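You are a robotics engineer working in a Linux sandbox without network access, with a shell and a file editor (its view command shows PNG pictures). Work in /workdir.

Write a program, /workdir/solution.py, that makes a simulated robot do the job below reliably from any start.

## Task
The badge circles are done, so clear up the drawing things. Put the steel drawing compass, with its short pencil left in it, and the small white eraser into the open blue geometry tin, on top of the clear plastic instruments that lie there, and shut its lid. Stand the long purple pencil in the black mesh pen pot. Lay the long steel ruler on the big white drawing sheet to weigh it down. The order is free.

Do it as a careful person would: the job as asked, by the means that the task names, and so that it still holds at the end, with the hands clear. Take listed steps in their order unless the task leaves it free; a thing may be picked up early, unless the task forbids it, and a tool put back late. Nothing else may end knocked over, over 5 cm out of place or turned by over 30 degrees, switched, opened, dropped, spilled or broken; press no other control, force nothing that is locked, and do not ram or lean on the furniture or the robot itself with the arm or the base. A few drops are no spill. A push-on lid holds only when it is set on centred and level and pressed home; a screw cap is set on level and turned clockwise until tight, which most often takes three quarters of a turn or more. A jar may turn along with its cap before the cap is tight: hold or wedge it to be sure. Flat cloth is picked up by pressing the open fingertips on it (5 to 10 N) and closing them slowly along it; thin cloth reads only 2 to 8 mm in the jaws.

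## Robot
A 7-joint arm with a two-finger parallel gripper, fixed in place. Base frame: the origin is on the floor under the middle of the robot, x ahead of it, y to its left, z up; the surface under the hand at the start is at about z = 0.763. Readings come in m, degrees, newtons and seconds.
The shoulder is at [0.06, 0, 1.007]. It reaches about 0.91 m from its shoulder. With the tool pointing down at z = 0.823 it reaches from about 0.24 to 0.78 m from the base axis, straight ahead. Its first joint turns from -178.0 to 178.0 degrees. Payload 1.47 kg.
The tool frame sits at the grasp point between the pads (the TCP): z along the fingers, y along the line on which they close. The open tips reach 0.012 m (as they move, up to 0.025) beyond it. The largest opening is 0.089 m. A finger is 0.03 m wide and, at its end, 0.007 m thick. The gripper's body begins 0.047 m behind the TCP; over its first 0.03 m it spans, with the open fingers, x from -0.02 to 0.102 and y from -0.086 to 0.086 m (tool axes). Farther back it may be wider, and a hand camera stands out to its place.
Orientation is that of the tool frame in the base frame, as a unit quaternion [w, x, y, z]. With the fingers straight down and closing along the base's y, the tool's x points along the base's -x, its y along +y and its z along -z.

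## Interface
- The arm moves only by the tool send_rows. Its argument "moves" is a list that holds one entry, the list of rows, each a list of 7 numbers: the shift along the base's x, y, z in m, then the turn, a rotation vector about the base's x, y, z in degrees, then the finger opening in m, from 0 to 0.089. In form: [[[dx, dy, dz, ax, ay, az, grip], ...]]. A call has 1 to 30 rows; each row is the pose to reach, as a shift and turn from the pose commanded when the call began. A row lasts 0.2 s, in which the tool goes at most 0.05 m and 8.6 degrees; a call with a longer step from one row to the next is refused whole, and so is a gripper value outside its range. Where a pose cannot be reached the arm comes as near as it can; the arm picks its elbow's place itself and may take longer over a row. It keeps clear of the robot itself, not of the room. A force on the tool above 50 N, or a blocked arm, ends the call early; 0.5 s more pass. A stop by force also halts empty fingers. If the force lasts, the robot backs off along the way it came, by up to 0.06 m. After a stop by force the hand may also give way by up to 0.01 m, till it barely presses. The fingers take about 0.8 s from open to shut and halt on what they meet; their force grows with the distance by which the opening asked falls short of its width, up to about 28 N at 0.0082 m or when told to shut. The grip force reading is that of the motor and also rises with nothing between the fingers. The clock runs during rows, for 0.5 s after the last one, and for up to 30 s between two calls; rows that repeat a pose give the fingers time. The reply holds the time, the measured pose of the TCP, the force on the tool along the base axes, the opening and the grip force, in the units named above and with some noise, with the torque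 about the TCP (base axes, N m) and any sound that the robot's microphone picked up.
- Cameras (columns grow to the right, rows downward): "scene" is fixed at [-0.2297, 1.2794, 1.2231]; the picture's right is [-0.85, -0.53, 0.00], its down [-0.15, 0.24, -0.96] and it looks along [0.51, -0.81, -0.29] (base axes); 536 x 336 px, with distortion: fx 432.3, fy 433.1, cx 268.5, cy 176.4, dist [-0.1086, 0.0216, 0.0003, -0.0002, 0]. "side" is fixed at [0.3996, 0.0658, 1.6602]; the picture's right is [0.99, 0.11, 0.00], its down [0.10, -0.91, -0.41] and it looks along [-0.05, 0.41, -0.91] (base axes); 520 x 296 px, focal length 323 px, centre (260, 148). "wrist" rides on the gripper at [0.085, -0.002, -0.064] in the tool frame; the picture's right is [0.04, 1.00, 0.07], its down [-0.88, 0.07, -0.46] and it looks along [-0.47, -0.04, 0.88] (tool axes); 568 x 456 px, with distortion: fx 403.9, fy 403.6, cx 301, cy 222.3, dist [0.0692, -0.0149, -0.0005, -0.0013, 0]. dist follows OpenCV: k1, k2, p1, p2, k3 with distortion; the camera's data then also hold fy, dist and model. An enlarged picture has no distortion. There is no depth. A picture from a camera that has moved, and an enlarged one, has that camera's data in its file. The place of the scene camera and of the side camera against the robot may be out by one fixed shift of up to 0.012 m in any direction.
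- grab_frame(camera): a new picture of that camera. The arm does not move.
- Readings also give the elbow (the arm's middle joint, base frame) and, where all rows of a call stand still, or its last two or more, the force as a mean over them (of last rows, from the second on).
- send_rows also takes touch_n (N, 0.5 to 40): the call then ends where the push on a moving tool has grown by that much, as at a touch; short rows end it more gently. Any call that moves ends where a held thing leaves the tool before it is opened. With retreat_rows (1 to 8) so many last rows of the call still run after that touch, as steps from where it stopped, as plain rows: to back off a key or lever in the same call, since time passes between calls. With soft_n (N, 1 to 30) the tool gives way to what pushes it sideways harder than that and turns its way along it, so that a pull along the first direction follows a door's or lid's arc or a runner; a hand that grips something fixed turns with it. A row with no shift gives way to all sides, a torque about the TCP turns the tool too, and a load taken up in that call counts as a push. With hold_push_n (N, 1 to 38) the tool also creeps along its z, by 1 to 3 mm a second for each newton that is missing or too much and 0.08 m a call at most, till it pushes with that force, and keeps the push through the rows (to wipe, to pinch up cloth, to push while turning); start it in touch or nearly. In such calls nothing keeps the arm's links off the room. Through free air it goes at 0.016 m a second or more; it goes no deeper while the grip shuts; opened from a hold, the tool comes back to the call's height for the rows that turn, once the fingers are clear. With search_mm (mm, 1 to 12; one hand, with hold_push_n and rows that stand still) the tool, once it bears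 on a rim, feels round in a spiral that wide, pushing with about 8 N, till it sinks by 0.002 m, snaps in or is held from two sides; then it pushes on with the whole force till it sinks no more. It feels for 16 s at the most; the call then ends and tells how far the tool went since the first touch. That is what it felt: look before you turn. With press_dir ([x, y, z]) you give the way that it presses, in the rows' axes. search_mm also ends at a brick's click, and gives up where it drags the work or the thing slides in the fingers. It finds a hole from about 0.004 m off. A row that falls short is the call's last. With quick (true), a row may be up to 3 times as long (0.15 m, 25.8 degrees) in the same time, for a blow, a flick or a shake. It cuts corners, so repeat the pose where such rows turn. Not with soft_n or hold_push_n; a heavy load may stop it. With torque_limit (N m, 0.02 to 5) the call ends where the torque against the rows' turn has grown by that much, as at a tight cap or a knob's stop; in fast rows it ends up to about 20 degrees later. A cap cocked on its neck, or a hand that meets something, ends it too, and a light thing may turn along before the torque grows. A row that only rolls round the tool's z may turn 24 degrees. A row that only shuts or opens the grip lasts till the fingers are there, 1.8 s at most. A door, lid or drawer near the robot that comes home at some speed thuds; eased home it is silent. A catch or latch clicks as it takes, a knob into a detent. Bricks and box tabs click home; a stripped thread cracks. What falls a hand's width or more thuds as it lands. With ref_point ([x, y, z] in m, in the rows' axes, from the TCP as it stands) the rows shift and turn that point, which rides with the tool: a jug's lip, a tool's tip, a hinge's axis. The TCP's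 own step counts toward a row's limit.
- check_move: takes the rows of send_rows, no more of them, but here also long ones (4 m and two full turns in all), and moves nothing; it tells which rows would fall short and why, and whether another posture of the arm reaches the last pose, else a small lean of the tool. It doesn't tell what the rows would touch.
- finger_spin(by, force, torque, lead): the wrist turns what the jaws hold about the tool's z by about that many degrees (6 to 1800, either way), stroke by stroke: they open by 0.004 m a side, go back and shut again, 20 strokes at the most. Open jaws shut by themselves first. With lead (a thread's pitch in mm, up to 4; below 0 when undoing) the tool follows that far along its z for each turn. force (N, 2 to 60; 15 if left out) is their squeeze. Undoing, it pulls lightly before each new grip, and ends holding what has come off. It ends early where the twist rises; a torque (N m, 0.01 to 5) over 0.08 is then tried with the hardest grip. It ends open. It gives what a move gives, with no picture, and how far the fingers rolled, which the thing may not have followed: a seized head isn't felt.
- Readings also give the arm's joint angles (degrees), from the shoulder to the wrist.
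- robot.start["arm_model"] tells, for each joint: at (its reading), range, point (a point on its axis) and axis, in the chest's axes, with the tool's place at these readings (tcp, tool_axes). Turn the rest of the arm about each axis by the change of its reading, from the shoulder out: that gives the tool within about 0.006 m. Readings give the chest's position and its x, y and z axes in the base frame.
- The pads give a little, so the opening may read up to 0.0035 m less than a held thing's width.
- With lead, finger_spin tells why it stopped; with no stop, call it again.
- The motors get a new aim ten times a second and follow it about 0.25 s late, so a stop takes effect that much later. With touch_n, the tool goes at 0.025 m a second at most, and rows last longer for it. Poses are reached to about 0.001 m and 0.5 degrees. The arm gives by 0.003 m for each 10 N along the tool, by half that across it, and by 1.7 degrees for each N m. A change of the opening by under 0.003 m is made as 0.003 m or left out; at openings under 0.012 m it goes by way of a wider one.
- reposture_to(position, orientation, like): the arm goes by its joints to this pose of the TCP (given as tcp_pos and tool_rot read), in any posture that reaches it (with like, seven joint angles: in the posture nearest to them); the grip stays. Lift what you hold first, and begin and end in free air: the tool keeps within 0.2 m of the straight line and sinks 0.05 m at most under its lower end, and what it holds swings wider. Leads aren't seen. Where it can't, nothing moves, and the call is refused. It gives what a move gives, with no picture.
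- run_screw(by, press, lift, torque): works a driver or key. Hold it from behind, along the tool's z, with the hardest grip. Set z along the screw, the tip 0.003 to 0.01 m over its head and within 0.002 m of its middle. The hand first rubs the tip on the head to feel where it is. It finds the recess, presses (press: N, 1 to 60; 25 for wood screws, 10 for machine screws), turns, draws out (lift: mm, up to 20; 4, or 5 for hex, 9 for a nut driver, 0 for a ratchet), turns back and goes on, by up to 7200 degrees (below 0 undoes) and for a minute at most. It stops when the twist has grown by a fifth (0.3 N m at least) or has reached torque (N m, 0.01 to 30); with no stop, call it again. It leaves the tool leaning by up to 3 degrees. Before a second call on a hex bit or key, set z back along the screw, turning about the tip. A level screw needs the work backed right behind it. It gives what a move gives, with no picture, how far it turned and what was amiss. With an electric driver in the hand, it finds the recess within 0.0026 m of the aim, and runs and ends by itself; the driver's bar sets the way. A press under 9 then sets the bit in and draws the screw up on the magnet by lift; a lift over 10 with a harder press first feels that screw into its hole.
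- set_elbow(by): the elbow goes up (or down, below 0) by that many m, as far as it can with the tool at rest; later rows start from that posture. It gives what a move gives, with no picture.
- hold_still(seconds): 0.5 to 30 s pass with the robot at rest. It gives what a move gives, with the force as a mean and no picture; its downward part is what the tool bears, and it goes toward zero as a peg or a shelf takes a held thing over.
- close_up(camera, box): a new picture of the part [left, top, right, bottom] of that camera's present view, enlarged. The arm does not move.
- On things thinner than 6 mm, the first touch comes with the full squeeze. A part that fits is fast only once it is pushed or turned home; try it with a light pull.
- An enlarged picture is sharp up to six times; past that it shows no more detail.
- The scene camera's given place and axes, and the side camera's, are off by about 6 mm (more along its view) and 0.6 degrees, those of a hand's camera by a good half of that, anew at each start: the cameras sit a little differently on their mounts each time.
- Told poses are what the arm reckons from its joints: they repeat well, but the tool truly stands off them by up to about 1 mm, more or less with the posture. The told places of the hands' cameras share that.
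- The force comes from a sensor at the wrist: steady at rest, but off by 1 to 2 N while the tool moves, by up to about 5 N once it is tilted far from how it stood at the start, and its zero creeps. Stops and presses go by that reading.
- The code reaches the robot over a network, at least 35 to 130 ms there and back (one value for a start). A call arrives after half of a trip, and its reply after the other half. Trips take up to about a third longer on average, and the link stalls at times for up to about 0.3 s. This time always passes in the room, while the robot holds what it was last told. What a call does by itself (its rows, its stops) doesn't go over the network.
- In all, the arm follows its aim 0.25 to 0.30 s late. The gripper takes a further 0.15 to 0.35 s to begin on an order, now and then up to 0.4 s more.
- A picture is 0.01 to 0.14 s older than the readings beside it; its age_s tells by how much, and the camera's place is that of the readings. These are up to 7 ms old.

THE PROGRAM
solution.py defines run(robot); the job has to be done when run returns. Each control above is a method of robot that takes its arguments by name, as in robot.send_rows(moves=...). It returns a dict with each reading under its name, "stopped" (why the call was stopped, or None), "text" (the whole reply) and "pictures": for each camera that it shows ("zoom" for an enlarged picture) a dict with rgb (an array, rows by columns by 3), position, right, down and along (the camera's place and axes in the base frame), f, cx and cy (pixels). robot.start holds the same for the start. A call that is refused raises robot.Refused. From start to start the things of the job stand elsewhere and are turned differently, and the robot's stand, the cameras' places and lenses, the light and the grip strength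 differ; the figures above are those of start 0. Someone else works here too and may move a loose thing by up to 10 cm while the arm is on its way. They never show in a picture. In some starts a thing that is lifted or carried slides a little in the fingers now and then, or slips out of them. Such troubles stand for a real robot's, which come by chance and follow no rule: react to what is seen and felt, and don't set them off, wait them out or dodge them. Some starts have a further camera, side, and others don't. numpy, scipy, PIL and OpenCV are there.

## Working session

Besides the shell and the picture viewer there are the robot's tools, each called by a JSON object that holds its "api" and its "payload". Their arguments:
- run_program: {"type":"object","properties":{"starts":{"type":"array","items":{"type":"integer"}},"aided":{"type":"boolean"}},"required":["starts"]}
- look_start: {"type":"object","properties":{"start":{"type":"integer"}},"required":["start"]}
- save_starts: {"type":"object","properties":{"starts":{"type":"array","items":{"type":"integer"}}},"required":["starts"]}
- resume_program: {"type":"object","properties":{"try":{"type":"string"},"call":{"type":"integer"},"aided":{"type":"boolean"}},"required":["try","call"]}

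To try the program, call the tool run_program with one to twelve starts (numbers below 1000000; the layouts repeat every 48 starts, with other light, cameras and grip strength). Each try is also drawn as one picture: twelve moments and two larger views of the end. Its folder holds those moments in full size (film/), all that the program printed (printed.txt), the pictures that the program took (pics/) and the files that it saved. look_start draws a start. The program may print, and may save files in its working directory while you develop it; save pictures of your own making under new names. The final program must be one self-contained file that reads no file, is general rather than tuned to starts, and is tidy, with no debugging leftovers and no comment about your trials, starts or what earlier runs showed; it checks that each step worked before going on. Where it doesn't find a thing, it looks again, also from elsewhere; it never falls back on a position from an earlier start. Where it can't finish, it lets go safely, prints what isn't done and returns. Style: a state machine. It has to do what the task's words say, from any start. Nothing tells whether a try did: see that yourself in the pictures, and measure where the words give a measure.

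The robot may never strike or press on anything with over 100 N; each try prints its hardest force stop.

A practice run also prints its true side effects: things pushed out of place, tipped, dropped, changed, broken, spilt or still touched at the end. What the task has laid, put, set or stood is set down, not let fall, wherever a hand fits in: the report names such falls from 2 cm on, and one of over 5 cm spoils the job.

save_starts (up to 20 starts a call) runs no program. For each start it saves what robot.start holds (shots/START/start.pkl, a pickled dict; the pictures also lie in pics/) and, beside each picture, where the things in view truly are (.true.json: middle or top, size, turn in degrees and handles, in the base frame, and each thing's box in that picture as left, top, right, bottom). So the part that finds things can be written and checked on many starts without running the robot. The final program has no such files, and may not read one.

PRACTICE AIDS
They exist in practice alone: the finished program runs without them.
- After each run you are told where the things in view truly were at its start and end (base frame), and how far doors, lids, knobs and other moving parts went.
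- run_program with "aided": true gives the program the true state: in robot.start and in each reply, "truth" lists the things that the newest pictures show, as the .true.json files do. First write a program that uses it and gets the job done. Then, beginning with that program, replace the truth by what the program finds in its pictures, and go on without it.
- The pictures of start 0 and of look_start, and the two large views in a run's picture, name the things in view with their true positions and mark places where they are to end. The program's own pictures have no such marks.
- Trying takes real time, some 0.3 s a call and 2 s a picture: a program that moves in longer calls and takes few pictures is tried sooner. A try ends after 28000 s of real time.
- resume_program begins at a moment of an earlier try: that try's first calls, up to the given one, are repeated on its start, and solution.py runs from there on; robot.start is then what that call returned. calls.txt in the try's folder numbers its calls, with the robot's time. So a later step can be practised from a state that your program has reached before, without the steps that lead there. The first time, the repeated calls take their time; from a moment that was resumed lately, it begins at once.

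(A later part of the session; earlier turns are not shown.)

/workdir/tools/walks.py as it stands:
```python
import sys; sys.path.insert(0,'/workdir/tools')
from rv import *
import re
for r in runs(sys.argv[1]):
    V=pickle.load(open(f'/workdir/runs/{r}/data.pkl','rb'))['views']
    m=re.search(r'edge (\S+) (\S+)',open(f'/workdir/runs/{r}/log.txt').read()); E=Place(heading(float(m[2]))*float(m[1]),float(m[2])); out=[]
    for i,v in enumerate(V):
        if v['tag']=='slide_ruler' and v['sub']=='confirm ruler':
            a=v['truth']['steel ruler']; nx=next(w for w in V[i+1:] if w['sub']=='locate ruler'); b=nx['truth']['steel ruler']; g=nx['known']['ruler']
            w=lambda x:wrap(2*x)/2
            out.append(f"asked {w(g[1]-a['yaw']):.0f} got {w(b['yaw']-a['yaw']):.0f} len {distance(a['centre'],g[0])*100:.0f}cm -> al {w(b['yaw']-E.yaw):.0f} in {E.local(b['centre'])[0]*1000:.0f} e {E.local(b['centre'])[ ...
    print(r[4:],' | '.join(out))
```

{"api": "run_program", "payload": {"starts": [96,97,98,99,100,101,102,103,104,105,106,107], "aided": true}}

```text
start 96: the program ran to its end; ended at 445 s after 241 calls; force stops 0; side effects: none; picture: runs/026_start96/film.png
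truly, at the start (base frame, m): drawing compass middle [0.536, 0.48, 0.767], turned -65.0 degrees; geometry tin inside top [0.493, 0.249, 0.764], turned 129.0 degrees; eraser middle [0.607, 0.299, 0.768], turned 153.0 degrees; geometry tin lid middle [0.444, 0.209, 0.828], turned to 110.9 degrees (shut 0.0, open 115.0); long pencil middle [0.309, 0.416, 0.765], turned 167.0 degrees; pen pot top [0.127, 0.443, 0.766], turned -159.0 degrees; steel ruler middle [0.33, 0.252, 0.762], turned 132.0 degrees; drawing sheet middle [0.394, 0.663, 0.762], its own corners [[0.216, 0.699, 0.762], [0.42, 0.483, 0.762], [0.573, 0.627, 0.762], [0.369, 0.843, 0.762]], 100% lying open; pen pot middle [0.127, 0.443, 0.811], turned -159.0 degrees
truly, at the end (base frame, m): drawing compass middle [0.481, 0.261, 0.77], turned -124.0 degrees; geometry tin inside top [0.494, 0.249, 0.764], turned 129.0 degrees; eraser middle [0.536, 0.201, 0.771], turned -141.0 degrees; geometry tin lid middle [0.497, 0.251, 0.784], turned to -0.0 degrees (shut 0.0, open 115.0); long pencil middle [0.115, 0.451, 0.835], turned 151.0 degrees; pen pot top [0.127, 0.443, 0.766], turned -159.0 degrees; steel ruler middle [0.397, 0.673, 0.762], turned 160.0 degrees; drawing sheet middle [0.395, 0.662, 0.762], its own corners [[0.216, 0.698, 0.762], [0.421, 0.482, 0.762], [0.573, 0.627, 0.762], [0.369, 0.842, 0.762]], 100% lying open; pen pot middle [0.127, 0.443, 0.811], turned -159.0 degrees; compass head middle [0.468, 0.298, 0.77], turned to 11.8 degrees (shut 0.0, open 48.0); set square middle [0.461, 0.29, 0.764], turned 129.0 degrees
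truly, parts that move: geometry tin lid turns from 0 (shut) to 115 (open) degrees: 110.9 at the start, -0 to 111 on the way, -0 at the end; compass clamp nut turns from 0 (shut) to 180 (open) degrees: 0 at the start, 0 to 0 on the way, 0 at the end; compass head turns from 0 (shut) to 48 (open) degrees: 11.8 at the start, 11.8 to 11.8 on the way, 11.8 at the end; compass needle leg turns from 6 (shut) to 90 (open) degrees: 23.6 at the start, 23.6 to 23.6 on the way, 23.6 at the end

start 97: the program ran to its end; ended at 402 s after 222 calls; force stops 0; side effects: none; picture: runs/026_start97/film.png
truly, at the start (base frame, m): drawing compass middle [0.522, 0.473, 0.766], turned -47.0 degrees; geometry tin inside top [0.507, 0.229, 0.762], turned 58.0 degrees; eraser middle [0.707, 0.289, 0.766], turned 88.0 degrees; geometry tin lid middle [0.457, 0.26, 0.829], turned to 104.9 degrees (shut 0.0, open 115.0); long pencil middle [0.398, 0.364, 0.764], turned 29.0 degrees; pen pot top [0.249, 0.42, 0.764], turned -51.0 degrees; steel ruler middle [0.236, 0.297, 0.761], turned -46.0 degrees; drawing sheet middle [0.372, 0.648, 0.761], its own corners [[0.193, 0.68, 0.761], [0.401, 0.469, 0.761], [0.551, 0.616, 0.761], [0.342, 0.828, 0.761]], 100% lying open; pen pot middle [0.249, 0.42, 0.809], turned -51.0 degrees; compass head middle [0.483, 0.468, 0.766], turned to 11.8 degrees (shut 0.0, open 48.0); compass needle leg middle [0.514, 0.492, 0.764], turned to 23.6 degrees (shut 6.0, open 90.0); short pencil middle [0.54, 0.471, 0.766], turned 28.0 degrees; geometry tin middle [0.507, 0.229, 0.771], turned 58.0 degrees; protractor middle [0.486, 0.196, 0.763], turned 60.0 degrees; compass clamp nut middle [0.559, 0.472, 0.766], turned to 0.0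 degrees (shut 0.0, open 180.0); set square middle [0.535, 0.274, 0.763], turned 58.0 degrees
truly, at the end (base frame, m): drawing compass middle [0.507, 0.212, 0.769], turned -14.0 degrees; geometry tin inside top [0.508, 0.23, 0.762], turned 58.0 degrees; eraser middle [0.543, 0.284, 0.77], turned -31.0 degrees; geometry tin lid middle [0.51, 0.229, 0.783], turned to -0.0 degrees (shut 0.0, open 115.0); long pencil middle [0.242, 0.431, 0.832], turned -45.0 degrees; pen pot top [0.25, 0.42, 0.764], turned -51.0 degrees; steel ruler middle [0.376, 0.662, 0.761], turned -20.0 degrees; drawing sheet middle [0.372, 0.65, 0.761], its own corners [[0.194, 0.685, 0.761], [0.399, 0.47, 0.761], [0.551, 0.615, 0.761], [0.346, 0.83, 0.761]], 100% lying open; pen pot middle [0.25, 0.42, 0.809], turned -51.0 degrees; compass needle leg middle [0.489, 0.224, 0.767], turned to 23.6 degrees (shut 6.0, open 90.0); left table drawer middle [0.251, 0.512, 0.666], slid to 0.0 (shut 0.0, open 0.3); compass head middle [0.476, 0.187, 0.769], turned to 11.8 degrees (shut 0.0, open 48.0); geometry tin middle [0.508, 0.23, 0.771], turned 58.0 degrees; protractor middle [0.487, 0.197, 0.763], turned 60.0 degrees; short pencil middle [0.523, 0.221, 0.769], turned 61.0 degrees; set square middle [0.536, 0.276, 0.763], turned 58.0 degrees
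truly, parts that move: geometry tin lid turns from 0 (shut) to 115 (open) degrees: 104.9 at the start, -0 to 109.9 on the way, -0 at the end; compass head turns from 0 (shut) to 48 (open) degrees: 11.8 at the start, 11.8 to 11.8 on the way, 11.8 at the end; compass needle leg turns from 6 (shut) to 90 (open) degrees: 23.6 at the start, 23.6 to 23.6 on the way, 23.6 at the end; compass clamp nut turns from 0 (shut) to 180 (open) degrees: 0 at the start, 0 to 0 on the way, 0 at the end; right table drawer slides from 0 (shut) to 300 (open) mm: 0 at the start, 0 to 0 on the way, 0 at the end; left table drawer slides from 0 (shut) to 300 (open) mm: 0 at the start, 0 to 0 on the way, 0 at the end

start 98: the program ran to its end; ended at 383 s after 225 calls; force stops 0; side effects: none; picture: runs/026_start98/film.png
truly, at the start (base frame, m): drawing compass middle [0.46, 0.502, 0.764], turned -43.0 degrees; geometry tin inside top [0.388, 0.319, 0.761], turned 143.0 degrees; eraser middle [0.671, 0.376, 0.765], turned 77.0 degrees; geometry tin lid middle [0.35, 0.268, 0.826], turned to 109.5 degrees (shut 0.0, open 115.0); long pencil middle [0.256, 0.402, 0.762], turned 54.0 degrees; pen pot top [0.021, 0.466, 0.763], turned -153.0 degrees; steel ruler middle [0.204, 0.302, 0.759], turned -33.0 degrees; drawing sheet middle [0.278, 0.677, 0.759], its own corners [[0.097, 0.694, 0.759], [0.322, 0.5, 0.759], [0.459, 0.659, 0.759], [0.234, 0.853, 0.759]], 100% lying open; pen pot middle [0.021, 0.466, 0.808], turned -153.0 degrees; set square middle [0.345, 0.35, 0.762], turned 143.0 degrees; compass head middle [0.421, 0.495, 0.764], turned to 11.8 degrees (shut 0.0, open 48.0); geometry tin middle [0.388, 0.319, 0.77], turned 143.0 degrees; compass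 needle leg middle [0.45, 0.521, 0.762], turned to 23.6 degrees (shut 6.0, open 90.0); short pencil middle [0.478, 0.502, 0.764], turned 32.0 degrees; protractor middle [0.419, 0.295, 0.762], turned 145.0 degrees; compass clamp nut middle [0.496, 0.504, 0.765], turned to 0.0 degrees (shut 0.0, open 180.0)
truly, at the end (base frame, m): drawing compass middle [0.372, 0.328, 0.768], turned -108.0 degrees; geometry tin inside top [0.388, 0.32, 0.761], turned 143.0 degrees; eraser middle [0.439, 0.284, 0.768], turned 54.0 degrees; geometry tin lid middle [0.39, 0.322, 0.782], turned to -0.0 degrees (shut 0.0, open 115.0); long pencil middle [0.009, 0.468, 0.83], turned -12.0 degrees; pen pot top [0.021, 0.466, 0.763], turned -153.0 degrees; steel ruler middle [0.28, 0.687, 0.76], turned -16.0 degrees; drawing sheet middle [0.278, 0.677, 0.759], its own corners [[0.097, 0.694, 0.759], [0.322, 0.5, 0.759], [0.459, 0.66, 0.759], [0.234, 0.853, 0.759]], 100% lying open; pen pot middle [0.021, 0.466, 0.808], turned -153.0 degrees; left table drawer middle [0.17, 0.531, 0.664], slid to 0.0 (shut 0.0, open 0.3); compass head middle [0.349, 0.36, 0.768], turned to 11.8 degrees (shut 0.0, open 48.0); set square middle [0.345, 0.351, 0.762], turned 143.0 degrees; short pencil middle [0.38, 0.312, 0.768], turned -32.0 degrees; compass needle leg middle [0.385, 0.345, 0.766], turned to 23.6 degrees (shut 6.0, open 90.0); geometry tin middle [0.388, 0.32, 0.77], turned 143.0 degrees
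truly, parts that move: geometry tin lid turns from 0 (shut) to 115 (open) degrees: 109.5 at the start, -0 to 109.6 on the way, -0 at the end; compass head turns from 0 (shut) to 48 (open) degrees: 11.8 at the start, 11.8 to 11.8 on the way, 11.8 at the end; compass needle leg turns from 6 (shut) to 90 (open) degrees: 23.6 at the start, 23.6 to 23.6 on the way, 23.6 at the end; compass clamp nut turns from 0 (shut) to 180 (open) degrees: 0 at the start, 0 to 0 on the way, 0 at the end; right table drawer slides from 0 (shut) to 300 (open) mm: 0 at the start, 0 to 0 on the way, 0 at the end; left table drawer slides from 0 (shut) to 300 (open) mm: 0 at the start, 0 to 0 on the way, 0 at the end; silver safety pin point turns from 0 (shut) to 28 (open) degrees: 0 at the start, 0 to 0 on the way, 0 at the end

start 99: the program ran to its end; ended at 370 s after 202 calls; force stops 0; side effects: none; picture: runs/026_start99/film.png
truly, at the start (base frame, m): drawing compass middle [0.496, 0.553, 0.775], turned -41.0 degrees; geometry tin inside top [0.506, 0.307, 0.772], turned 112.0 degrees; eraser middle [0.664, 0.36, 0.776], turned 79.0 degrees; geometry tin lid middle [0.448, 0.283, 0.837], turned to 109.3 degrees (shut 0.0, open 115.0); long pencil middle [0.308, 0.438, 0.773], turned -69.0 degrees; pen pot top [0.045, 0.668, 0.774], turned -71.0 degrees; steel ruler middle [0.224, 0.402, 0.77], turned -36.0 degrees; drawing sheet middle [0.329, 0.737, 0.77], its own corners [[0.148, 0.755, 0.77], [0.373, 0.561, 0.77], [0.51, 0.72, 0.77], [0.285, 0.914, 0.77]], 100% lying open; protractor middle [0.521, 0.271, 0.772], turned 114.0 degrees; geometry tin middle [0.506, 0.307, 0.781], turned 112.0 degrees; set square middle [0.485, 0.356, 0.772],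 turned 112.0 degrees
truly, at the end (base frame, m): drawing compass middle [0.523, 0.295, 0.778], turned 40.0 degrees; geometry tin inside top [0.507, 0.308, 0.772], turned 112.0 degrees; eraser middle [0.484, 0.368, 0.779], turned 21.0 degrees; geometry tin lid middle [0.51, 0.309, 0.792], turned to -0.0 degrees (shut 0.0, open 115.0); long pencil middle [0.03, 0.671, 0.843], turned 165.0 degrees; pen pot top [0.045, 0.668, 0.774], turned -71.0 degrees; steel ruler middle [0.343, 0.741, 0.771], turned -69.0 degrees; drawing sheet middle [0.326, 0.736, 0.77], its own corners [[0.145, 0.752, 0.77], [0.37, 0.559, 0.77], [0.507, 0.719, 0.77], [0.281, 0.912, 0.77]], 100% lying open; pen pot middle [0.045, 0.668, 0.819], turned -71.0 degrees; paper offcut middle [0.081, 0.879, 0.77], its own corners [[0.041, 0.876, 0.77], [0.114, 0.858, 0.77], [0.12, 0.881, 0.77], [0.047, 0.899, 0.77]], 100% lying open
truly, parts that move: geometry tin lid turns from 0 (shut) to 115 (open) degrees: 109.3 at the start, -0 to 109.3 on the way, -0 at the end; compass head turns from 0 (shut) to 48 (open) degrees: 11.8 at the start, 11.8 to 11.8 on the way, 11.8 at the end; compass needle leg turns from 6 (shut) to 90 (open) degrees: 23.6 at the start, 23.6 to 23.6 on the way, 23.6 at the end; compass clamp nut turns from 0 (shut) to 180 (open) degrees: 0 at the start, 0 to 0 on the way, 0 at the end

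start 100: the program ran to its end; ended at 391 s after 226 calls; force stops 0; side effects: none; picture: runs/026_start100/film.png
truly, at the start (base frame, m): drawing compass middle [0.535, 0.464, 0.757], turned -50.0 degrees; geometry tin inside top [0.484, 0.233, 0.754], turned 149.0 degrees; eraser middle [0.629, 0.321, 0.758], turned -179.0 degrees; geometry tin lid middle [0.453, 0.182, 0.82], turned to 106.1 degrees (shut 0.0, open 115.0); long pencil middle [0.364, 0.344, 0.755], turned 83.0 degrees; pen pot top [0.098, 0.48, 0.756], turned 163.0 degrees; steel ruler middle [0.277, 0.313, 0.752], turned 127.0 degrees; drawing sheet middle [0.365, 0.647, 0.752], its own corners [[0.186, 0.679, 0.752], [0.394, 0.467, 0.752], [0.544, 0.615, 0.752], [0.335, 0.826, 0.752]], 100% lying open; set square middle [0.439, 0.261, 0.755], turned 149.0 degrees; compass head middle [0.495, 0.461, 0.757], turned to 11.8 degrees (shut 0.0, open 48.0); geometry tin middle [0.484, 0.233, 0.763], turned 149.0 degrees; short pencil middle [0.553, 0.462, 0.757], turned 26.0 degrees; compass needle leg middle [0.527, 0.484, 0.755], turned to 23.6 degrees (shut 6.0, open 90.0); protractor middle [0.517, 0.213, 0.755], turned 151.0 degrees; compass clamp nut middle [0.571, 0.461, 0.758], turned to 0.0 degrees (shut 0.0, open 180.0); pen pot middle [0.098, 0.48, 0.801], turned 163.0 degrees
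truly, at the end (base frame, m): drawing compass middle [0.469, 0.242, 0.761], turned -104.0 degrees; geometry tin inside top [0.485, 0.234, 0.754], turned 149.0 degrees; eraser middle [0.539, 0.204, 0.761], turned -122.0 degrees; geometry tin lid middle [0.486, 0.236, 0.775], turned to -0.0 degrees (shut 0.0, open 115.0); long pencil middle [0.086, 0.484, 0.823], turned -22.0 degrees; pen pot top [0.098, 0.48, 0.756], turned 163.0 degrees; steel ruler middle [0.381, 0.651, 0.753], turned 110.0 degrees; drawing sheet middle [0.362, 0.645, 0.752], its own corners [[0.184, 0.683, 0.752], [0.386, 0.465, 0.752], [0.54, 0.607, 0.752], [0.338, 0.825, 0.752]], 100% lying open; pen pot middle [0.098, 0.48, 0.801], turned 163.0 degrees; left table drawer middle [0.244, 0.51, 0.657], slid to 0.0 (shut 0.0, open 0.3)
truly, parts that move: geometry tin lid turns from 0 (shut) to 115 (open) degrees: 106.1 at the start, -0 to 110.1 on the way, -0 at the end; compass head turns from 0 (shut) to 48 (open) degrees: 11.8 at the start, 11.8 to 11.8 on the way, 11.8 at the end; compass needle leg turns from 6 (shut) to 90 (open) degrees: 23.6 at the start, 23.6 to 23.6 on the way, 23.6 at the end; compass clamp nut turns from 0 (shut) to 180 (open) degrees: 0 at the start, 0 to 0 on the way, 0 at the end; right table drawer slides from 0 (shut) to 300 (open) mm: 0 at the start, 0 to 0 on the way, 0 at the end; left table drawer slides from 0 (shut) to 300 (open) mm: 0 at the start, 0 to 0 on the way, 0 at the end

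start 101: the program ran to its end; ended at 385 s after 214 calls; force stops 0; side effects: none; picture: runs/026_start101/film.png
truly, at the start (base frame, m): drawing compass middle [0.627, 0.431, 0.774], turned -68.0 degrees; geometry tin inside top [0.594, 0.186, 0.77], turned 107.0 degrees; eraser middle [0.722, 0.226, 0.774], turned 102.0 degrees; geometry tin lid middle [0.541, 0.17, 0.837], turned to 100.0 degrees (shut 0.0, open 115.0); long pencil middle [0.361, 0.387, 0.772], turned 107.0 degrees; pen pot top [0.283, 0.528, 0.772], turned -92.0 degrees; steel ruler middle [0.31, 0.285, 0.769], turned -48.0 degrees; drawing sheet middle [0.477, 0.627, 0.768], its own corners [[0.303, 0.678, 0.768], [0.488, 0.446, 0.768], [0.652, 0.576, 0.768], [0.467, 0.809, 0.768]], 100% lying open; geometry tin middle [0.594, 0.186, 0.779], turned 107.0 degrees; protractor middle [0.605, 0.149, 0.771], turned 109.0 degrees; set square middle [0.579, 0.237, 0.771], turned 107.0 degrees; compass head middle [0.588, 0.44, 0.774], turned to 11.8 degrees (shut 0.0, open 48.0); short pencil middle [0.643, 0.423, 0.774], turned 7.0 degrees; large paper disc middle [0.817, 0.125, 0.768], its own corners [[0.777, 0.128, 0.768], [0.813, 0.085, 0.768], [0.856, 0.121, 0.768], [0.82, 0.165, 0.768]], 100% lying open; compass clamp nut middle [0.661, 0.417, 0.774], turned to 0.0 degrees (shut 0.0, open 180.0)
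truly, at the end (base frame, m): drawing compass middle [0.61, 0.173, 0.777], turned 35.0 degrees; geometry tin inside top [0.596, 0.187, 0.77], turned 107.0 degrees; eraser middle [0.579, 0.247, 0.777], turned 16.0 degrees; geometry tin lid middle [0.599, 0.188, 0.791], turned to -0.0 degrees (shut 0.0, open 115.0); long pencil middle [0.273, 0.535, 0.84], turned -42.0 degrees; pen pot top [0.283, 0.528, 0.772], turned -92.0 degrees; steel ruler middle [0.482, 0.641, 0.769], turned -25.0 degrees; drawing sheet middle [0.477, 0.627, 0.769], its own corners [[0.303, 0.678, 0.768], [0.488, 0.446, 0.768], [0.652, 0.576, 0.769], [0.467, 0.809, 0.768]], 100% lying open; pen pot middle [0.283, 0.528, 0.817], turned -92.0 degrees
truly, parts that move: geometry tin lid turns from 0 (shut) to 115 (open) degrees: 100 at the start, -0 to 110.6 on the way, -0 at the end; compass head turns from 0 (shut) to 48 (open) degrees: 11.8 at the start, 11.8 to 11.8 on the way, 11.8 at the end; compass clamp nut turns from 0 (shut) to 180 (open) degrees: 0 at the start, 0 to 0 on the way, 0 at the end; compass needle leg turns from 6 (shut) to 90 (open) degrees: 23.6 at the start, 23.6 to 23.6 on the way, 23.6 at the end

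start 102: the program ran to its end; ended at 427 s after 252 calls; force stops 0; side effects: none; picture: runs/026_start102/film.png
truly, at the start (base frame, m): drawing compass middle [0.492, 0.483, 0.756], turned -25.0 degrees; geometry tin inside top [0.457, 0.272, 0.753], turned 144.0 degrees; eraser middle [0.588, 0.393, 0.757], turned -117.0 degrees; geometry tin lid middle [0.421, 0.222, 0.818], turned to 109.4 degrees (shut 0.0, open 115.0); long pencil middle [0.25, 0.395, 0.755], turned 120.0 degrees; pen pot top [0.06, 0.511, 0.755], turned -38.0 degrees; steel ruler middle [0.203, 0.346, 0.751], turned -42.0 degrees; drawing sheet middle [0.332, 0.667, 0.751], its own corners [[0.151, 0.689, 0.751], [0.371, 0.49, 0.751], [0.512, 0.645, 0.751], [0.293, 0.845, 0.751]], 100% lying open; geometry tin middle [0.457, 0.272, 0.762], turned 144.0 degrees; set square middle [0.415, 0.304, 0.754], turned 144.0 degrees; protractor middle [0.489, 0.249, 0.754], turned 146.0 degrees; compass head middle [0.457, 0.464, 0.757], turned to 11.8 degrees (shut 0.0, open 48.0); short pencil middle [0.509, 0.489, 0.757], turned 50.0 degrees; compass needle leg middle [0.476, 0.498, 0.755], turned to 23.6 degrees (shut 6.0, open 90.0); compass clamp nut middle [0.526, 0.496, 0.757], turned to 0.0 degrees (shut 0.0, open 180.0); large paper disc middle [0.748, 0.226, 0.751], its own corners [[0.708, 0.223, 0.751], [0.751, 0.187, 0.751], [0.787, 0.229, 0.751], [0.745, 0.266, 0.751]], 100% lying open
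truly, at the end (base frame, m): drawing compass middle [0.443, 0.28, 0.76], turned -108.0 degrees; geometry tin inside top [0.458, 0.273, 0.753], turned 144.0 degrees; eraser middle [0.51, 0.238, 0.76], turned -126.0 degrees; geometry tin lid middle [0.46, 0.275, 0.774], turned to -0.0 degrees (shut 0.0, open 115.0); long pencil middle [0.049, 0.516, 0.822], turned -17.0 degrees; pen pot top [0.06, 0.511, 0.755], turned -37.0 degrees; steel ruler middle [0.348, 0.67, 0.752], turned -68.0 degrees; drawing sheet middle [0.333, 0.668, 0.751], its own corners [[0.153, 0.69, 0.751], [0.372, 0.49, 0.751], [0.513, 0.645, 0.751], [0.294, 0.845, 0.751]], 100% lying open; pen pot middle [0.06, 0.511, 0.8], turned -37.0 degrees; left table drawer middle [0.219, 0.524, 0.656], slid to 0.0 (shut 0.0, open 0.3)
truly, parts that move: geometry tin lid turns from 0 (shut) to 115 (open) degrees: 109.4 at the start, -0 to 109.5 on the way, -0 at the end; compass head turns from 0 (shut) to 48 (open) degrees: 11.8 at the start, 11.8 to 11.8 on the way, 11.8 at the end; compass needle leg turns from 6 (shut) to 90 (open) degrees: 23.6 at the start, 23.6 to 23.6 on the way, 23.6 at the end; compass clamp nut turns from 0 (shut) to 180 (open) degrees: 0 at the start, 0 to 0 on the way, 0 at the end; left table drawer slides from 0 (shut) to 300 (open) mm: 0 at the start, 0 to 0 on the way, 0 at the end

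start 103: the program ran to its end; ended at 409 s after 218 calls; force stops 0; side effects: none; picture: runs/026_start103/film.png
truly, at the start (base frame, m): drawing compass middle [0.497, 0.504, 0.76], turned -39.0 degrees; geometry tin inside top [0.431, 0.297, 0.757], turned -172.0 degrees; eraser middle [0.642, 0.352, 0.761], turned 90.0 degrees; geometry tin lid middle [0.439, 0.24, 0.823], turned to 103.5 degrees (shut 0.0, open 115.0); long pencil middle [0.287, 0.434, 0.759], turned 94.0 degrees; pen pot top [0.012, 0.611, 0.759], turned -69.0 degrees; steel ruler middle [0.33, 0.196, 0.755], turned 139.0 degrees; drawing sheet middle [0.32, 0.665, 0.755], its own corners [[0.139, 0.681, 0.755], [0.365, 0.489, 0.755], [0.501, 0.649, 0.755], [0.275, 0.841, 0.755]], 100% lying open; pen pot middle [0.012, 0.611, 0.804], turned -69.0 degrees; set square middle [0.378, 0.289, 0.758], turned -172.0 degrees; geometry tin middle [0.431, 0.297, 0.766], turned -172.0 degrees; compass head middle [0.458, 0.494, 0.76], turned to 11.8 degrees (shut 0.0, open 48.0); protractor middle [0.469, 0.302, 0.758], turned -170.0 degrees
truly, at the end (base frame, m): drawing compass middle [0.418, 0.297, 0.764], turned -65.0 degrees; geometry tin inside top [0.434, 0.301, 0.757], turned -173.0 degrees; eraser middle [0.497, 0.31, 0.764], turned 97.0 degrees; geometry tin lid middle [0.434, 0.304, 0.778], turned to -0.0 degrees (shut 0.0, open 115.0); long pencil middle [-0.001, 0.612, 0.826], turned -12.0 degrees; pen pot top [0.012, 0.611, 0.759], turned -69.0 degrees; steel ruler middle [0.321, 0.676, 0.756], turned 166.0 degrees; drawing sheet middle [0.32, 0.664, 0.755], its own corners [[0.139, 0.68, 0.755], [0.365, 0.488, 0.755], [0.501, 0.648, 0.755], [0.274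, 0.84, 0.755]], 100% lying open; pen pot middle [0.012, 0.611, 0.804], turned -69.0 degrees; paper offcut middle [0.07, 0.804, 0.755], its own corners [[0.031, 0.801, 0.755], [0.104, 0.783, 0.755], [0.109, 0.807, 0.755], [0.037, 0.825, 0.755]], 100% lying open
truly, parts that move: geometry tin lid turns from 0 (shut) to 115 (open) degrees: 103.5 at the start, -0 to 110.3 on the way, -0 at the end; compass head turns from 0 (shut) to 48 (open) degrees: 11.8 at the start, 11.8 to 11.8 on the way, 11.8 at the end; compass needle leg turns from 6 (shut) to 90 (open) degrees: 23.6 at the start, 23.6 to 23.6 on the way, 23.6 at the end; compass clamp nut turns from 0 (shut) to 180 (open) degrees: 0 at the start, 0 to 0 on the way, 0 at the end

start 104: the program ran to its end; ended at 483 s after 264 calls; force stops 0; side effects: none; picture: runs/026_start104/film.png
truly, at the start (base frame, m): drawing compass middle [0.64, 0.404, 0.761], turned -39.0 degrees; geometry tin inside top [0.571, 0.183, 0.758], turned 139.0 degrees; eraser middle [0.766, 0.24, 0.762], turned 107.0 degrees; geometry tin lid middle [0.529, 0.135, 0.822], turned to 110.9 degrees (shut 0.0, open 115.0); long pencil middle [0.463, 0.319, 0.759], turned -169.0 degrees; pen pot top [0.173, 0.531, 0.76], turned -127.0 degrees; steel ruler middle [0.407, 0.175, 0.756], turned -54.0 degrees; drawing sheet middle [0.503, 0.598, 0.756], its own corners [[0.329, 0.649, 0.756], [0.512, 0.416, 0.756], [0.677, 0.546, 0.756], [0.494, 0.779, 0.756]], 100% lying open; pen pot middle [0.173, 0.531, 0.805], turned -127.0 degrees; left table drawer middle [0.368, 0.475, 0.661], slid to 0.0 (shut 0.0, open 0.3); set square middle [0.531, 0.218, 0.758], turned 139.0 degrees; compass head middle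 [0.601, 0.394, 0.761], turned to 11.8 degrees (shut 0.0, open 48.0); geometry tin middle [0.571, 0.183, 0.767], turned 139.0 degrees
truly, at the end (base frame, m): drawing compass middle [0.56, 0.192, 0.764], turned -114.0 degrees; geometry tin inside top [0.573, 0.183, 0.758], turned 139.0 degrees; eraser middle [0.622, 0.143, 0.765], turned 49.0 degrees; geometry tin lid middle [0.575, 0.185, 0.778], turned to -0.0 degrees (shut 0.0, open 115.0); long pencil middle [0.162, 0.54, 0.829], turned 147.0 degrees; pen pot top [0.173, 0.531, 0.76], turned -127.0 degrees; steel ruler middle [0.517, 0.584, 0.757], turned -20.0 degrees; drawing sheet middle [0.503, 0.599, 0.756], its own corners [[0.329, 0.651, 0.756], [0.511, 0.417, 0.756], [0.677, 0.546, 0.756], [0.494, 0.78, 0.756]], 100% lying open; pen pot middle [0.173, 0.531, 0.805], turned -127.0 degrees; paper offcut middle [0.286, 0.784, 0.756], its own corners [[0.247, 0.789, 0.756], [0.315, 0.757, 0.756], [0.325, 0.779, 0.756], [0.257, 0.811, 0.756]], 100% lying open
truly, parts that move: geometry tin lid turns from 0 (shut) to 115 (open) degrees: 110.9 at the start, -0 to 110.9 on the way, -0 at the end; left table drawer slides from 0 (shut) to 300 (open) mm: 0 at the start, 0 to 0 on the way, 0 at the end; compass head turns from 0 (shut) to 48 (open) degrees: 11.8 at the start, 11.8 to 11.8 on the way, 11.8 at the end; compass needle leg turns from 6 (shut) to 90 (open) degrees: 23.6 at the start, 23.6 to 23.6 on the way, 23.6 at the end; compass clamp nut turns from 0 (shut) to 180 (open) degrees: 0 at the start, 0 to 0 on the way, 0 at the end
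[156 lay_ruler] ruler: the arm was stopped in row 5: the held thing left the tool; the commanded pose is now the measured one
[227 lay_ruler] ruler: the arm was stopped in row 25: the held thing left the tool; the commanded pose is now the measured one

start 105: the program ran to its end; ended at 421 s after 251 calls; force stops 0; side effects: none; picture: runs/026_start105/film.png
truly, at the start (base frame, m): drawing compass middle [0.57, 0.451, 0.774], turned -37.0 degrees; geometry tin inside top [0.556, 0.174, 0.771], turned 133.0 degrees; eraser middle [0.734, 0.274, 0.775], turned 13.0 degrees; geometry tin lid middle [0.519, 0.139, 0.839], turned to 95.0 degrees (shut 0.0, open 115.0); long pencil middle [0.442, 0.361, 0.772], turned -19.0 degrees; pen pot top [0.191, 0.604, 0.773], turned 81.0 degrees; steel ruler middle [0.178, 0.462, 0.769], turned 123.0 degrees; drawing sheet middle [0.422, 0.637, 0.769], its own corners [[0.245, 0.674, 0.769], [0.446, 0.456, 0.769], [0.6, 0.599, 0.769], [0.399, 0.817, 0.769]], 100% lying open; compass head middle [0.532, 0.44, 0.774], turned to 11.8 degrees (shut 0.0, open 48.0); set square middle [0.519, 0.213, 0.771], turned 133.0 degrees; compass needle leg middle [0.559, 0.469, 0.772], turned to 23.6 degrees (shut 6.0, open 90.0); short pencil middle [0.588, 0.453, 0.774], turned 38.0 degrees; geometry tin middle [0.556, 0.174, 0.78], turned 133.0 degrees; compass clamp nut middle [0.606, 0.457, 0.775], turned to 0.0 degrees (shut 0.0, open 180.0); protractor middle [0.582, 0.146, 0.771], turned 135.0 degrees
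truly, at the end (base frame, m): drawing compass middle [0.544, 0.185, 0.777], turned -118.0 degrees; geometry tin inside top [0.557, 0.175, 0.771], turned 133.0 degrees; eraser middle [0.603, 0.13, 0.778], turned 43.0 degrees; geometry tin lid middle [0.56, 0.177, 0.791], turned to -0.0 degrees (shut 0.0, open 115.0); long pencil middle [0.183, 0.613, 0.84], turned -35.0 degrees; pen pot top [0.191, 0.604, 0.773], turned 81.0 degrees; steel ruler middle [0.434, 0.64, 0.77], turned 106.0 degrees; drawing sheet middle [0.423, 0.637, 0.769], its own corners [[0.245, 0.674, 0.769], [0.447, 0.457, 0.769], [0.601, 0.599, 0.769], [0.399, 0.817, 0.769]], 100% lying open; pen pot middle [0.191, 0.604, 0.818], turned 81.0 degrees; paper offcut middle [0.191, 0.805, 0.769], its own corners [[0.152, 0.807, 0.769], [0.222, 0.781, 0.769], [0.231, 0.803, 0.769], [0.161, 0.83, 0.769]], 100% lying open; paper offcut middle [0.27, 0.861, 0.769], its own corners [[0.257, 0.891, 0.769], [0.252, 0.833, 0.769], [0.282, 0.83, 0.769], [0.288, 0.888, 0.769]], 100% lying open
truly, parts that move: geometry tin lid turns from 0 (shut) to 115 (open) degrees: 95 at the start, -0 to 110.2 on the way, -0 at the end; compass head turns from 0 (shut) to 48 (open) degrees: 11.8 at the start, 11.8 to 11.8 on the way, 11.8 at the end; compass needle leg turns from 6 (shut) to 90 (open) degrees: 23.6 at the start, 23.6 to 23.6 on the way, 23.6 at the end; compass clamp nut turns from 0 (shut) to 180 (open) degrees: 0 at the start, 0 to 0 on the way, 0 at the end
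[137 slide_ruler] ruler: the ruler is no longer where it was

start 106: the program ran to its end; ended at 475 s after 268 calls; force stops 0; side effects: none; picture: runs/026_start106/film.png
truly, at the start (base frame, m): drawing compass middle [0.566, 0.386, 0.765], turned -30.0 degrees; geometry tin inside top [0.528, 0.144, 0.761], turned 97.0 degrees; eraser middle [0.765, 0.235, 0.765], turned 76.0 degrees; geometry tin lid middle [0.473, 0.137, 0.829], turned to 100.0 degrees (shut 0.0, open 115.0); long pencil middle [0.405, 0.348, 0.763], turned -89.0 degrees; pen pot top [0.198, 0.561, 0.763], turned -48.0 degrees; steel ruler middle [0.283, 0.24, 0.76], turned -54.0 degrees; drawing sheet middle [0.414, 0.596, 0.76], its own corners [[0.237, 0.64, 0.76], [0.431, 0.414, 0.76], [0.59, 0.551, 0.76], [0.396, 0.777, 0.76]], 100% lying open; compass head middle [0.529, 0.37, 0.765], turned to 11.8 degrees (shut 0.0, open 48.0); compass needle leg middle [0.552, 0.402, 0.763], turned to 23.6 degrees (shut 6.0, open 90.0); short pencil middle [0.583, 0.39, 0.765], turned 45.0 degrees; set square middle [0.521, 0.196, 0.762], turned 97.0 degrees; compass clamp nut middle [0.601, 0.396, 0.765], turned to 0.0 degrees (shut 0.0, open 180.0); geometry tin middle [0.528, 0.144, 0.77], turned 97.0 degrees; protractor middle [0.533, 0.105, 0.762], turned 99.0 degrees; pen pot middle [0.198, 0.561, 0.808], turned -48.0 degrees
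truly, at the end (base frame, m): drawing compass middle [0.538, 0.129, 0.768], turned 27.0 degrees; geometry tin inside top [0.528, 0.144, 0.761], turned 97.0 degrees; eraser middle [0.521, 0.207, 0.768], turned 7.0 degrees; geometry tin lid middle [0.531, 0.144, 0.782], turned to -0.0 degrees (shut 0.0, open 115.0); long pencil middle [0.178, 0.576, 0.84], turned 147.0 degrees; pen pot top [0.197, 0.562, 0.763], turned -48.0 degrees; steel ruler middle [0.418, 0.608, 0.76], turned -23.0 degrees; drawing sheet middle [0.414, 0.595, 0.76], its own corners [[0.237, 0.638, 0.76], [0.432, 0.414, 0.76], [0.59, 0.552, 0.76], [0.396, 0.776, 0.76]], 100% lying open; pen pot middle [0.197, 0.562, 0.808], turned -48.0 degrees; left table drawer middle [0.284, 0.468, 0.665], slid to 0.0 (shut 0.0, open 0.3); paper offcut middle [0.189, 0.772, 0.76], its own corners [[0.15, 0.776, 0.76], [0.219, 0.747, 0.76], [0.228, 0.769, 0.76], [0.159, 0.798, 0.76]], 100% lying open; paper offcut middle [0.269, 0.825, 0.76], its own corners [[0.258, 0.856, 0.76], [0.25, 0.798, 0.76], [0.281, 0.794, 0.76], [0.288, 0.852, 0.76]], 100% lying open
truly, parts that move: geometry tin lid turns from 0 (shut) to 115 (open) degrees: 100 at the start, -0 to 109.9 on the way, -0 at the end; compass head turns from 0 (shut) to 48 (open) degrees: 11.8 at the start, 11.8 to 11.8 on the way, 11.8 at the end; compass needle leg turns from 6 (shut) to 90 (open) degrees: 23.6 at the start, 23.6 to 23.6 on the way, 23.6 at the end; compass clamp nut turns from 0 (shut) to 180 (open) degrees: 0 at the start, 0 to 0 on the way, 0 at the end; right table drawer slides from 0 (shut) to 300 (open) mm: 0 at the start, 0 to 0 on the way, 0 at the end; glue stick knob turns from 0 (shut) to 180 (open) degrees: -0 at the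 start, -0 to -0 on the way, -0 at the end; stapler arm turns from 0 (shut) to 6 (open) degrees: -0 at the start, -0 to -0 on the way, -0 at the end; left table drawer slides from 0 (shut) to 300 (open) mm: 0 at the start, 0 to 0 on the way, 0 at the end

start 107: the program ran to its end; ended at 381 s after 220 calls; force stops 0; side effects: none; picture: runs/026_start107/film.png
truly, at the start (base frame, m): drawing compass middle [0.535, 0.459, 0.774], turned -31.0 degrees; geometry tin inside top [0.557, 0.242, 0.77], turned 140.0 degrees; eraser middle [0.671, 0.282, 0.774], turned -139.0 degrees; geometry tin lid middle [0.525, 0.203, 0.838], turned to 94.2 degrees (shut 0.0, open 115.0); long pencil middle [0.391, 0.348, 0.772], turned -102.0 degrees; pen pot top [0.096, 0.569, 0.772], turned 86.0 degrees; steel ruler middle [0.301, 0.287, 0.769], turned -50.0 degrees; drawing sheet middle [0.383, 0.642, 0.769], its own corners [[0.203, 0.669, 0.769], [0.418, 0.464, 0.769], [0.563, 0.616, 0.769], [0.348, 0.821, 0.769]], 100% lying open; set square middle [0.516, 0.276, 0.771], turned 140.0 degrees; geometry tin middle [0.557, 0.242, 0.779], turned 140.0 degrees; protractor middle [0.587, 0.217, 0.771], turned 142.0 degrees; compass head middle [0.498, 0.443, 0.774], turned to 11.8 degrees (shut 0.0, open 48.0)
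truly, at the end (base frame, m): drawing compass middle [0.543, 0.252, 0.777], turned -111.0 degrees; geometry tin inside top [0.556, 0.243, 0.77], turned 140.0 degrees; eraser middle [0.607, 0.205, 0.778], turned -129.0 degrees; geometry tin lid middle [0.558, 0.246, 0.791], turned to -0.0 degrees (shut 0.0, open 115.0); long pencil middle [0.083, 0.575, 0.842], turned 156.0 degrees; pen pot top [0.096, 0.569, 0.772], turned 86.0 degrees; steel ruler middle [0.4, 0.647, 0.769], turned -71.0 degrees; drawing sheet middle [0.379, 0.641, 0.769], its own corners [[0.199, 0.661, 0.769], [0.421, 0.464, 0.769], [0.56, 0.621, 0.769], [0.338, 0.818, 0.769]], 100% lying open; pen pot middle [0.096, 0.569, 0.817], turned 86.0 degrees; left table drawer middle [0.267, 0.502, 0.674], slid to 0.0 (shut 0.0, open 0.3); paper offcut middle [0.142, 0.796, 0.769], its own corners [[0.102, 0.795, 0.769], [0.174, 0.773, 0.769], [0.181, 0.796, 0.769], [0.109, 0.818, 0.769]], 100% lying open
truly, parts that move: geometry tin lid turns from 0 (shut) to 115 (open) degrees: 94.2 at the start, -0 to 109.9 on the way, -0 at the end; compass head turns from 0 (shut) to 48 (open) degrees: 11.8 at the start, 11.8 to 11.8 on the way, 11.8 at the end; compass needle leg turns from 6 (shut) to 90 (open) degrees: 23.6 at the start, 23.6 to 23.6 on the way, 23.6 at the end; compass clamp nut turns from 0 (shut) to 180 (open) degrees: 0 at the start, 0 to 0 on the way, 0 at the end; left table drawer slides from 0 (shut) to 300 (open) mm: 0 at the start, 0 to 0 on the way, 0 at the end
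```

```bash
cd /workdir; sed -n '/^\[149 /,/^\[158 /p' runs/026_start104/log.txt | cut -c1-190 | head -14; echo; sed -n '/^\[220 /,/^\[229 /p' runs/026_start104/log.txt | cut -c1-190 | head -14; python3 tools/walks.py '026*' | cut -c1-260
```

```text
[149 288s]    . send_rows 11  [0.3883, 0.0167, 0.7601] w 0.0449 f [0.5, 2.6, 1.4]   q [-35, 22, 7, 143, 59, 63, -73]  
[150 291s]    . send_rows 10 5 [0.3931, 0.062, 0.7608] w 0.0449 f [0.8, 2.5, 1.3]   q [-31, 20, 12, 146, 66, 59, -72]  
[151 292s]    . send_rows 1  [0.3931, 0.062, 0.7608] w 0.02 f [0.6, 2.6, 1.2]   q [-31, 20, 12, 146, 66, 59, -72]  
[152 292s] MOVED steel ruler [0.001 0.001 0.008] now [0.489, 0.058, 0.764] tcp [0.3936, 0.0628, 0.7666] last seen at call 151
[152 293s]    . send_rows 1  [0.3936, 0.0628, 0.7666] w 0.0008 f [0.4, 4.2, 6.4]   q [-31, 19, 12, 146, 66, 60, -72]  
[153 294s]    . send_rows 1  [0.3936, 0.0625, 0.7666] w 0.0008 f [0.4, 4.0, 6.5]   q [-31, 19, 12, 146, 66, 60, -72]  
[154 297s]    . send_rows 13  [0.3946, 0.0754, 0.8164] w 0.0008 f [0.3, 0.5, -0.3] [-0.07, 0.09, -0.01] in hand [95. -0.  6.] q [-20, -10, 31, 156, 27, 33, -5]  
[154 297s] STATE lay_ruler ruler
[156 299s]    . send_rows 25  [0.4352, 0.1336, 0.8365] w 0.0 f [0.4, 0.5, 0.2] [-0.08, 0.04, 0.0] in hand [64. 39. 75.] q [-23, -4, 40, 145, 18, 35, 11] stopped in row 5: the held thing left
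[156 299s] PRINT ruler: the arm was stopped in row 5: the held thing left the tool; the commanded pose is now the measured one
[156 299s] STATE recover ruler
[157 300s]    . send_rows 1  [0.435, 0.1336, 0.8366] w 0.0 f [0.3, 0.6, 0.2] [-0.08, 0.04, -0.01] in hand [64. 39. 76.] q [-23, -4, 40, 145, 19, 35, 11]  
[158 300s]    . send_rows 1  [0.4351, 0.1336, 0.8366] w 0.0 f [0.3, 0.6, 0.2]   q [-23, -4, 40, 145, 19, 35, 11]  

[220 399s]    . send_rows 11  [0.3881, 0.0172, 0.7608] w 0.0449 f [0.5, 2.6, 1.1]   q [-37, 22, 9, 143, 58, 62, -71]  
[221 401s]    . send_rows 10 5 [0.3934, 0.0618, 0.7606] w 0.0449 f [0.6, 2.6, 1.3]   q [-33, 20, 14, 146, 65, 58, -72]  
[222 403s]    . send_rows 1  [0.3934, 0.0618, 0.7606] w 0.02 f [0.6, 2.6, 1.2]   q [-33, 20, 14, 146, 65, 58, -72]  
[223 403s] MOVED steel ruler [0.    0.    0.008] now [0.491, 0.057, 0.764] tcp [0.3936, 0.0628, 0.7662] last seen at call 222
[223 404s]    . send_rows 1  [0.3936, 0.0628, 0.7662] w 0.0008 f [0.4, 4.1, 6.5]   q [-34, 20, 14, 146, 65, 59, -72]  
[224 405s]    . send_rows 1  [0.3936, 0.0625, 0.7662] w 0.0008 f [0.3, 3.8, 6.5]   q [-34, 19, 14, 146, 65, 59, -72]  
[225 408s]    . send_rows 13  [0.3947, 0.0767, 0.8158] w 0.0008 f [0.2, 0.7, -0.3] [-0.1, 0.07, -0.02] in hand [97.  0.  5.] q [-22, -10, 33, 155, 27, 33, -6]  
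[225 408s] STATE lay_ruler ruler
[227 414s]    . send_rows 25  [0.4139, 0.637, 0.8109] w 0.0 f [0.3, 0.6, 0.2] [-0.09, 0.04, -0.02] in hand [115.  26.  50.] q [46, 58, 26, 61, -24, 55, 90] stopped in row 25: the held thing 
[227 414s] PRINT ruler: the arm was stopped in row 25: the held thing left the tool; the commanded pose is now the measured one
[227 414s] STATE recover ruler
[228 415s]    . send_rows 1  [0.4139, 0.6369, 0.8109] w 0.0 f [0.2, 0.6, 0.2] [-0.09, 0.03, -0.03] in hand [115.  26.  50.] q [46, 58, 26, 61, -24, 55, 90]  
[229 416s]    . send_rows 2  [0.4138, 0.6364, 0.8303] w 0.0 f [0.2, 0.5, 0.1]   q [46, 57, 26, 61, -23, 57, 89]  
start100 asked -51 got -49 len 9cm -> al 32 in 28 e 9
start101 asked 58 got 51 len 2cm -> al -37 in 33 e 0
start102 asked -59 got -43 len 5cm -> al 46 in 32 e 12 | asked -16 got -16 len 0cm -> al 30 in 31 e 12
start103 asked 47 got 42 len 4cm -> al -50 in 29 e -18
start104 asked 49 got 47 len 14cm -> al -47 in 30 e -27 | asked 8 got 7 len 4cm -> al -46 in 32 e -27
start105 asked 2 got 0 len 6cm -> al 77 in 50 e 17 | asked -32 got -30 len 8cm -> al 47 in 33 e 24
start106 asked 66 got 39 len 5cm -> al -57 in 36 e -6 | asked 27 got 26 len 0cm -> al -31 in 36 e -6
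start107 asked -52 got -52 len 10cm -> al 30 in 29 e 6
start96 asked 48 got 16 len 19cm -> al -77 in 32 e -24 | asked 32 got 29 len 0cm -> al -48 in 32 e -24
start97 asked 62 got 60 len 10cm -> al -32 in 29 e -6
start98 asked 39 got 33 len 21cm -> al -51 in 30 e -18
start99 asked -48 got -46 len 3cm -> al 47 in 31 e 9
```

```bash
cd /workdir && for d in runs/02[3456]_*; do awk -v n=$(basename $d | cut -c10-) '/STATE pick_ruler/{f=1;s=n":"} f&&/in hand/{match($0,/ w [0-9.]+/); w=substr($0,RSTART+3,RLENGTH-3); match($0,/in hand \[[^]]*\]/); s=s" "w*1000 substr($0,RSTART+8,RLENGTH-8); if(/left the tool/){s=s"LEFT"}; c++; if(c==2){print s; f=0;c=0}}' $d/log.txt; done | tr -d . | tr -s ' ' | paste - - - | column -t -s$'\t'
```

```text
bash: column: command not found
```

```bash
cd /workdir && wc -l src/*.py && cat build.sh
```

```text
  158 src/a_base.py
  401 src/b_vision.py
  124 src/c_arm.py
  293 src/d_desk.py
  441 src/e_job.py
 1417 total
#!/bin/bash
# ./build.sh [dev ["'chore', ..."]]
cd /workdir
cat src/[a-e]_*.py > solution.py
if [ "$1" = dev ]; then echo "SKIP=[$2]; FAULTS=[$3]" >> solution.py; cat dev/debug.py >> solution.py; fi
python3 -c "import solution"
```

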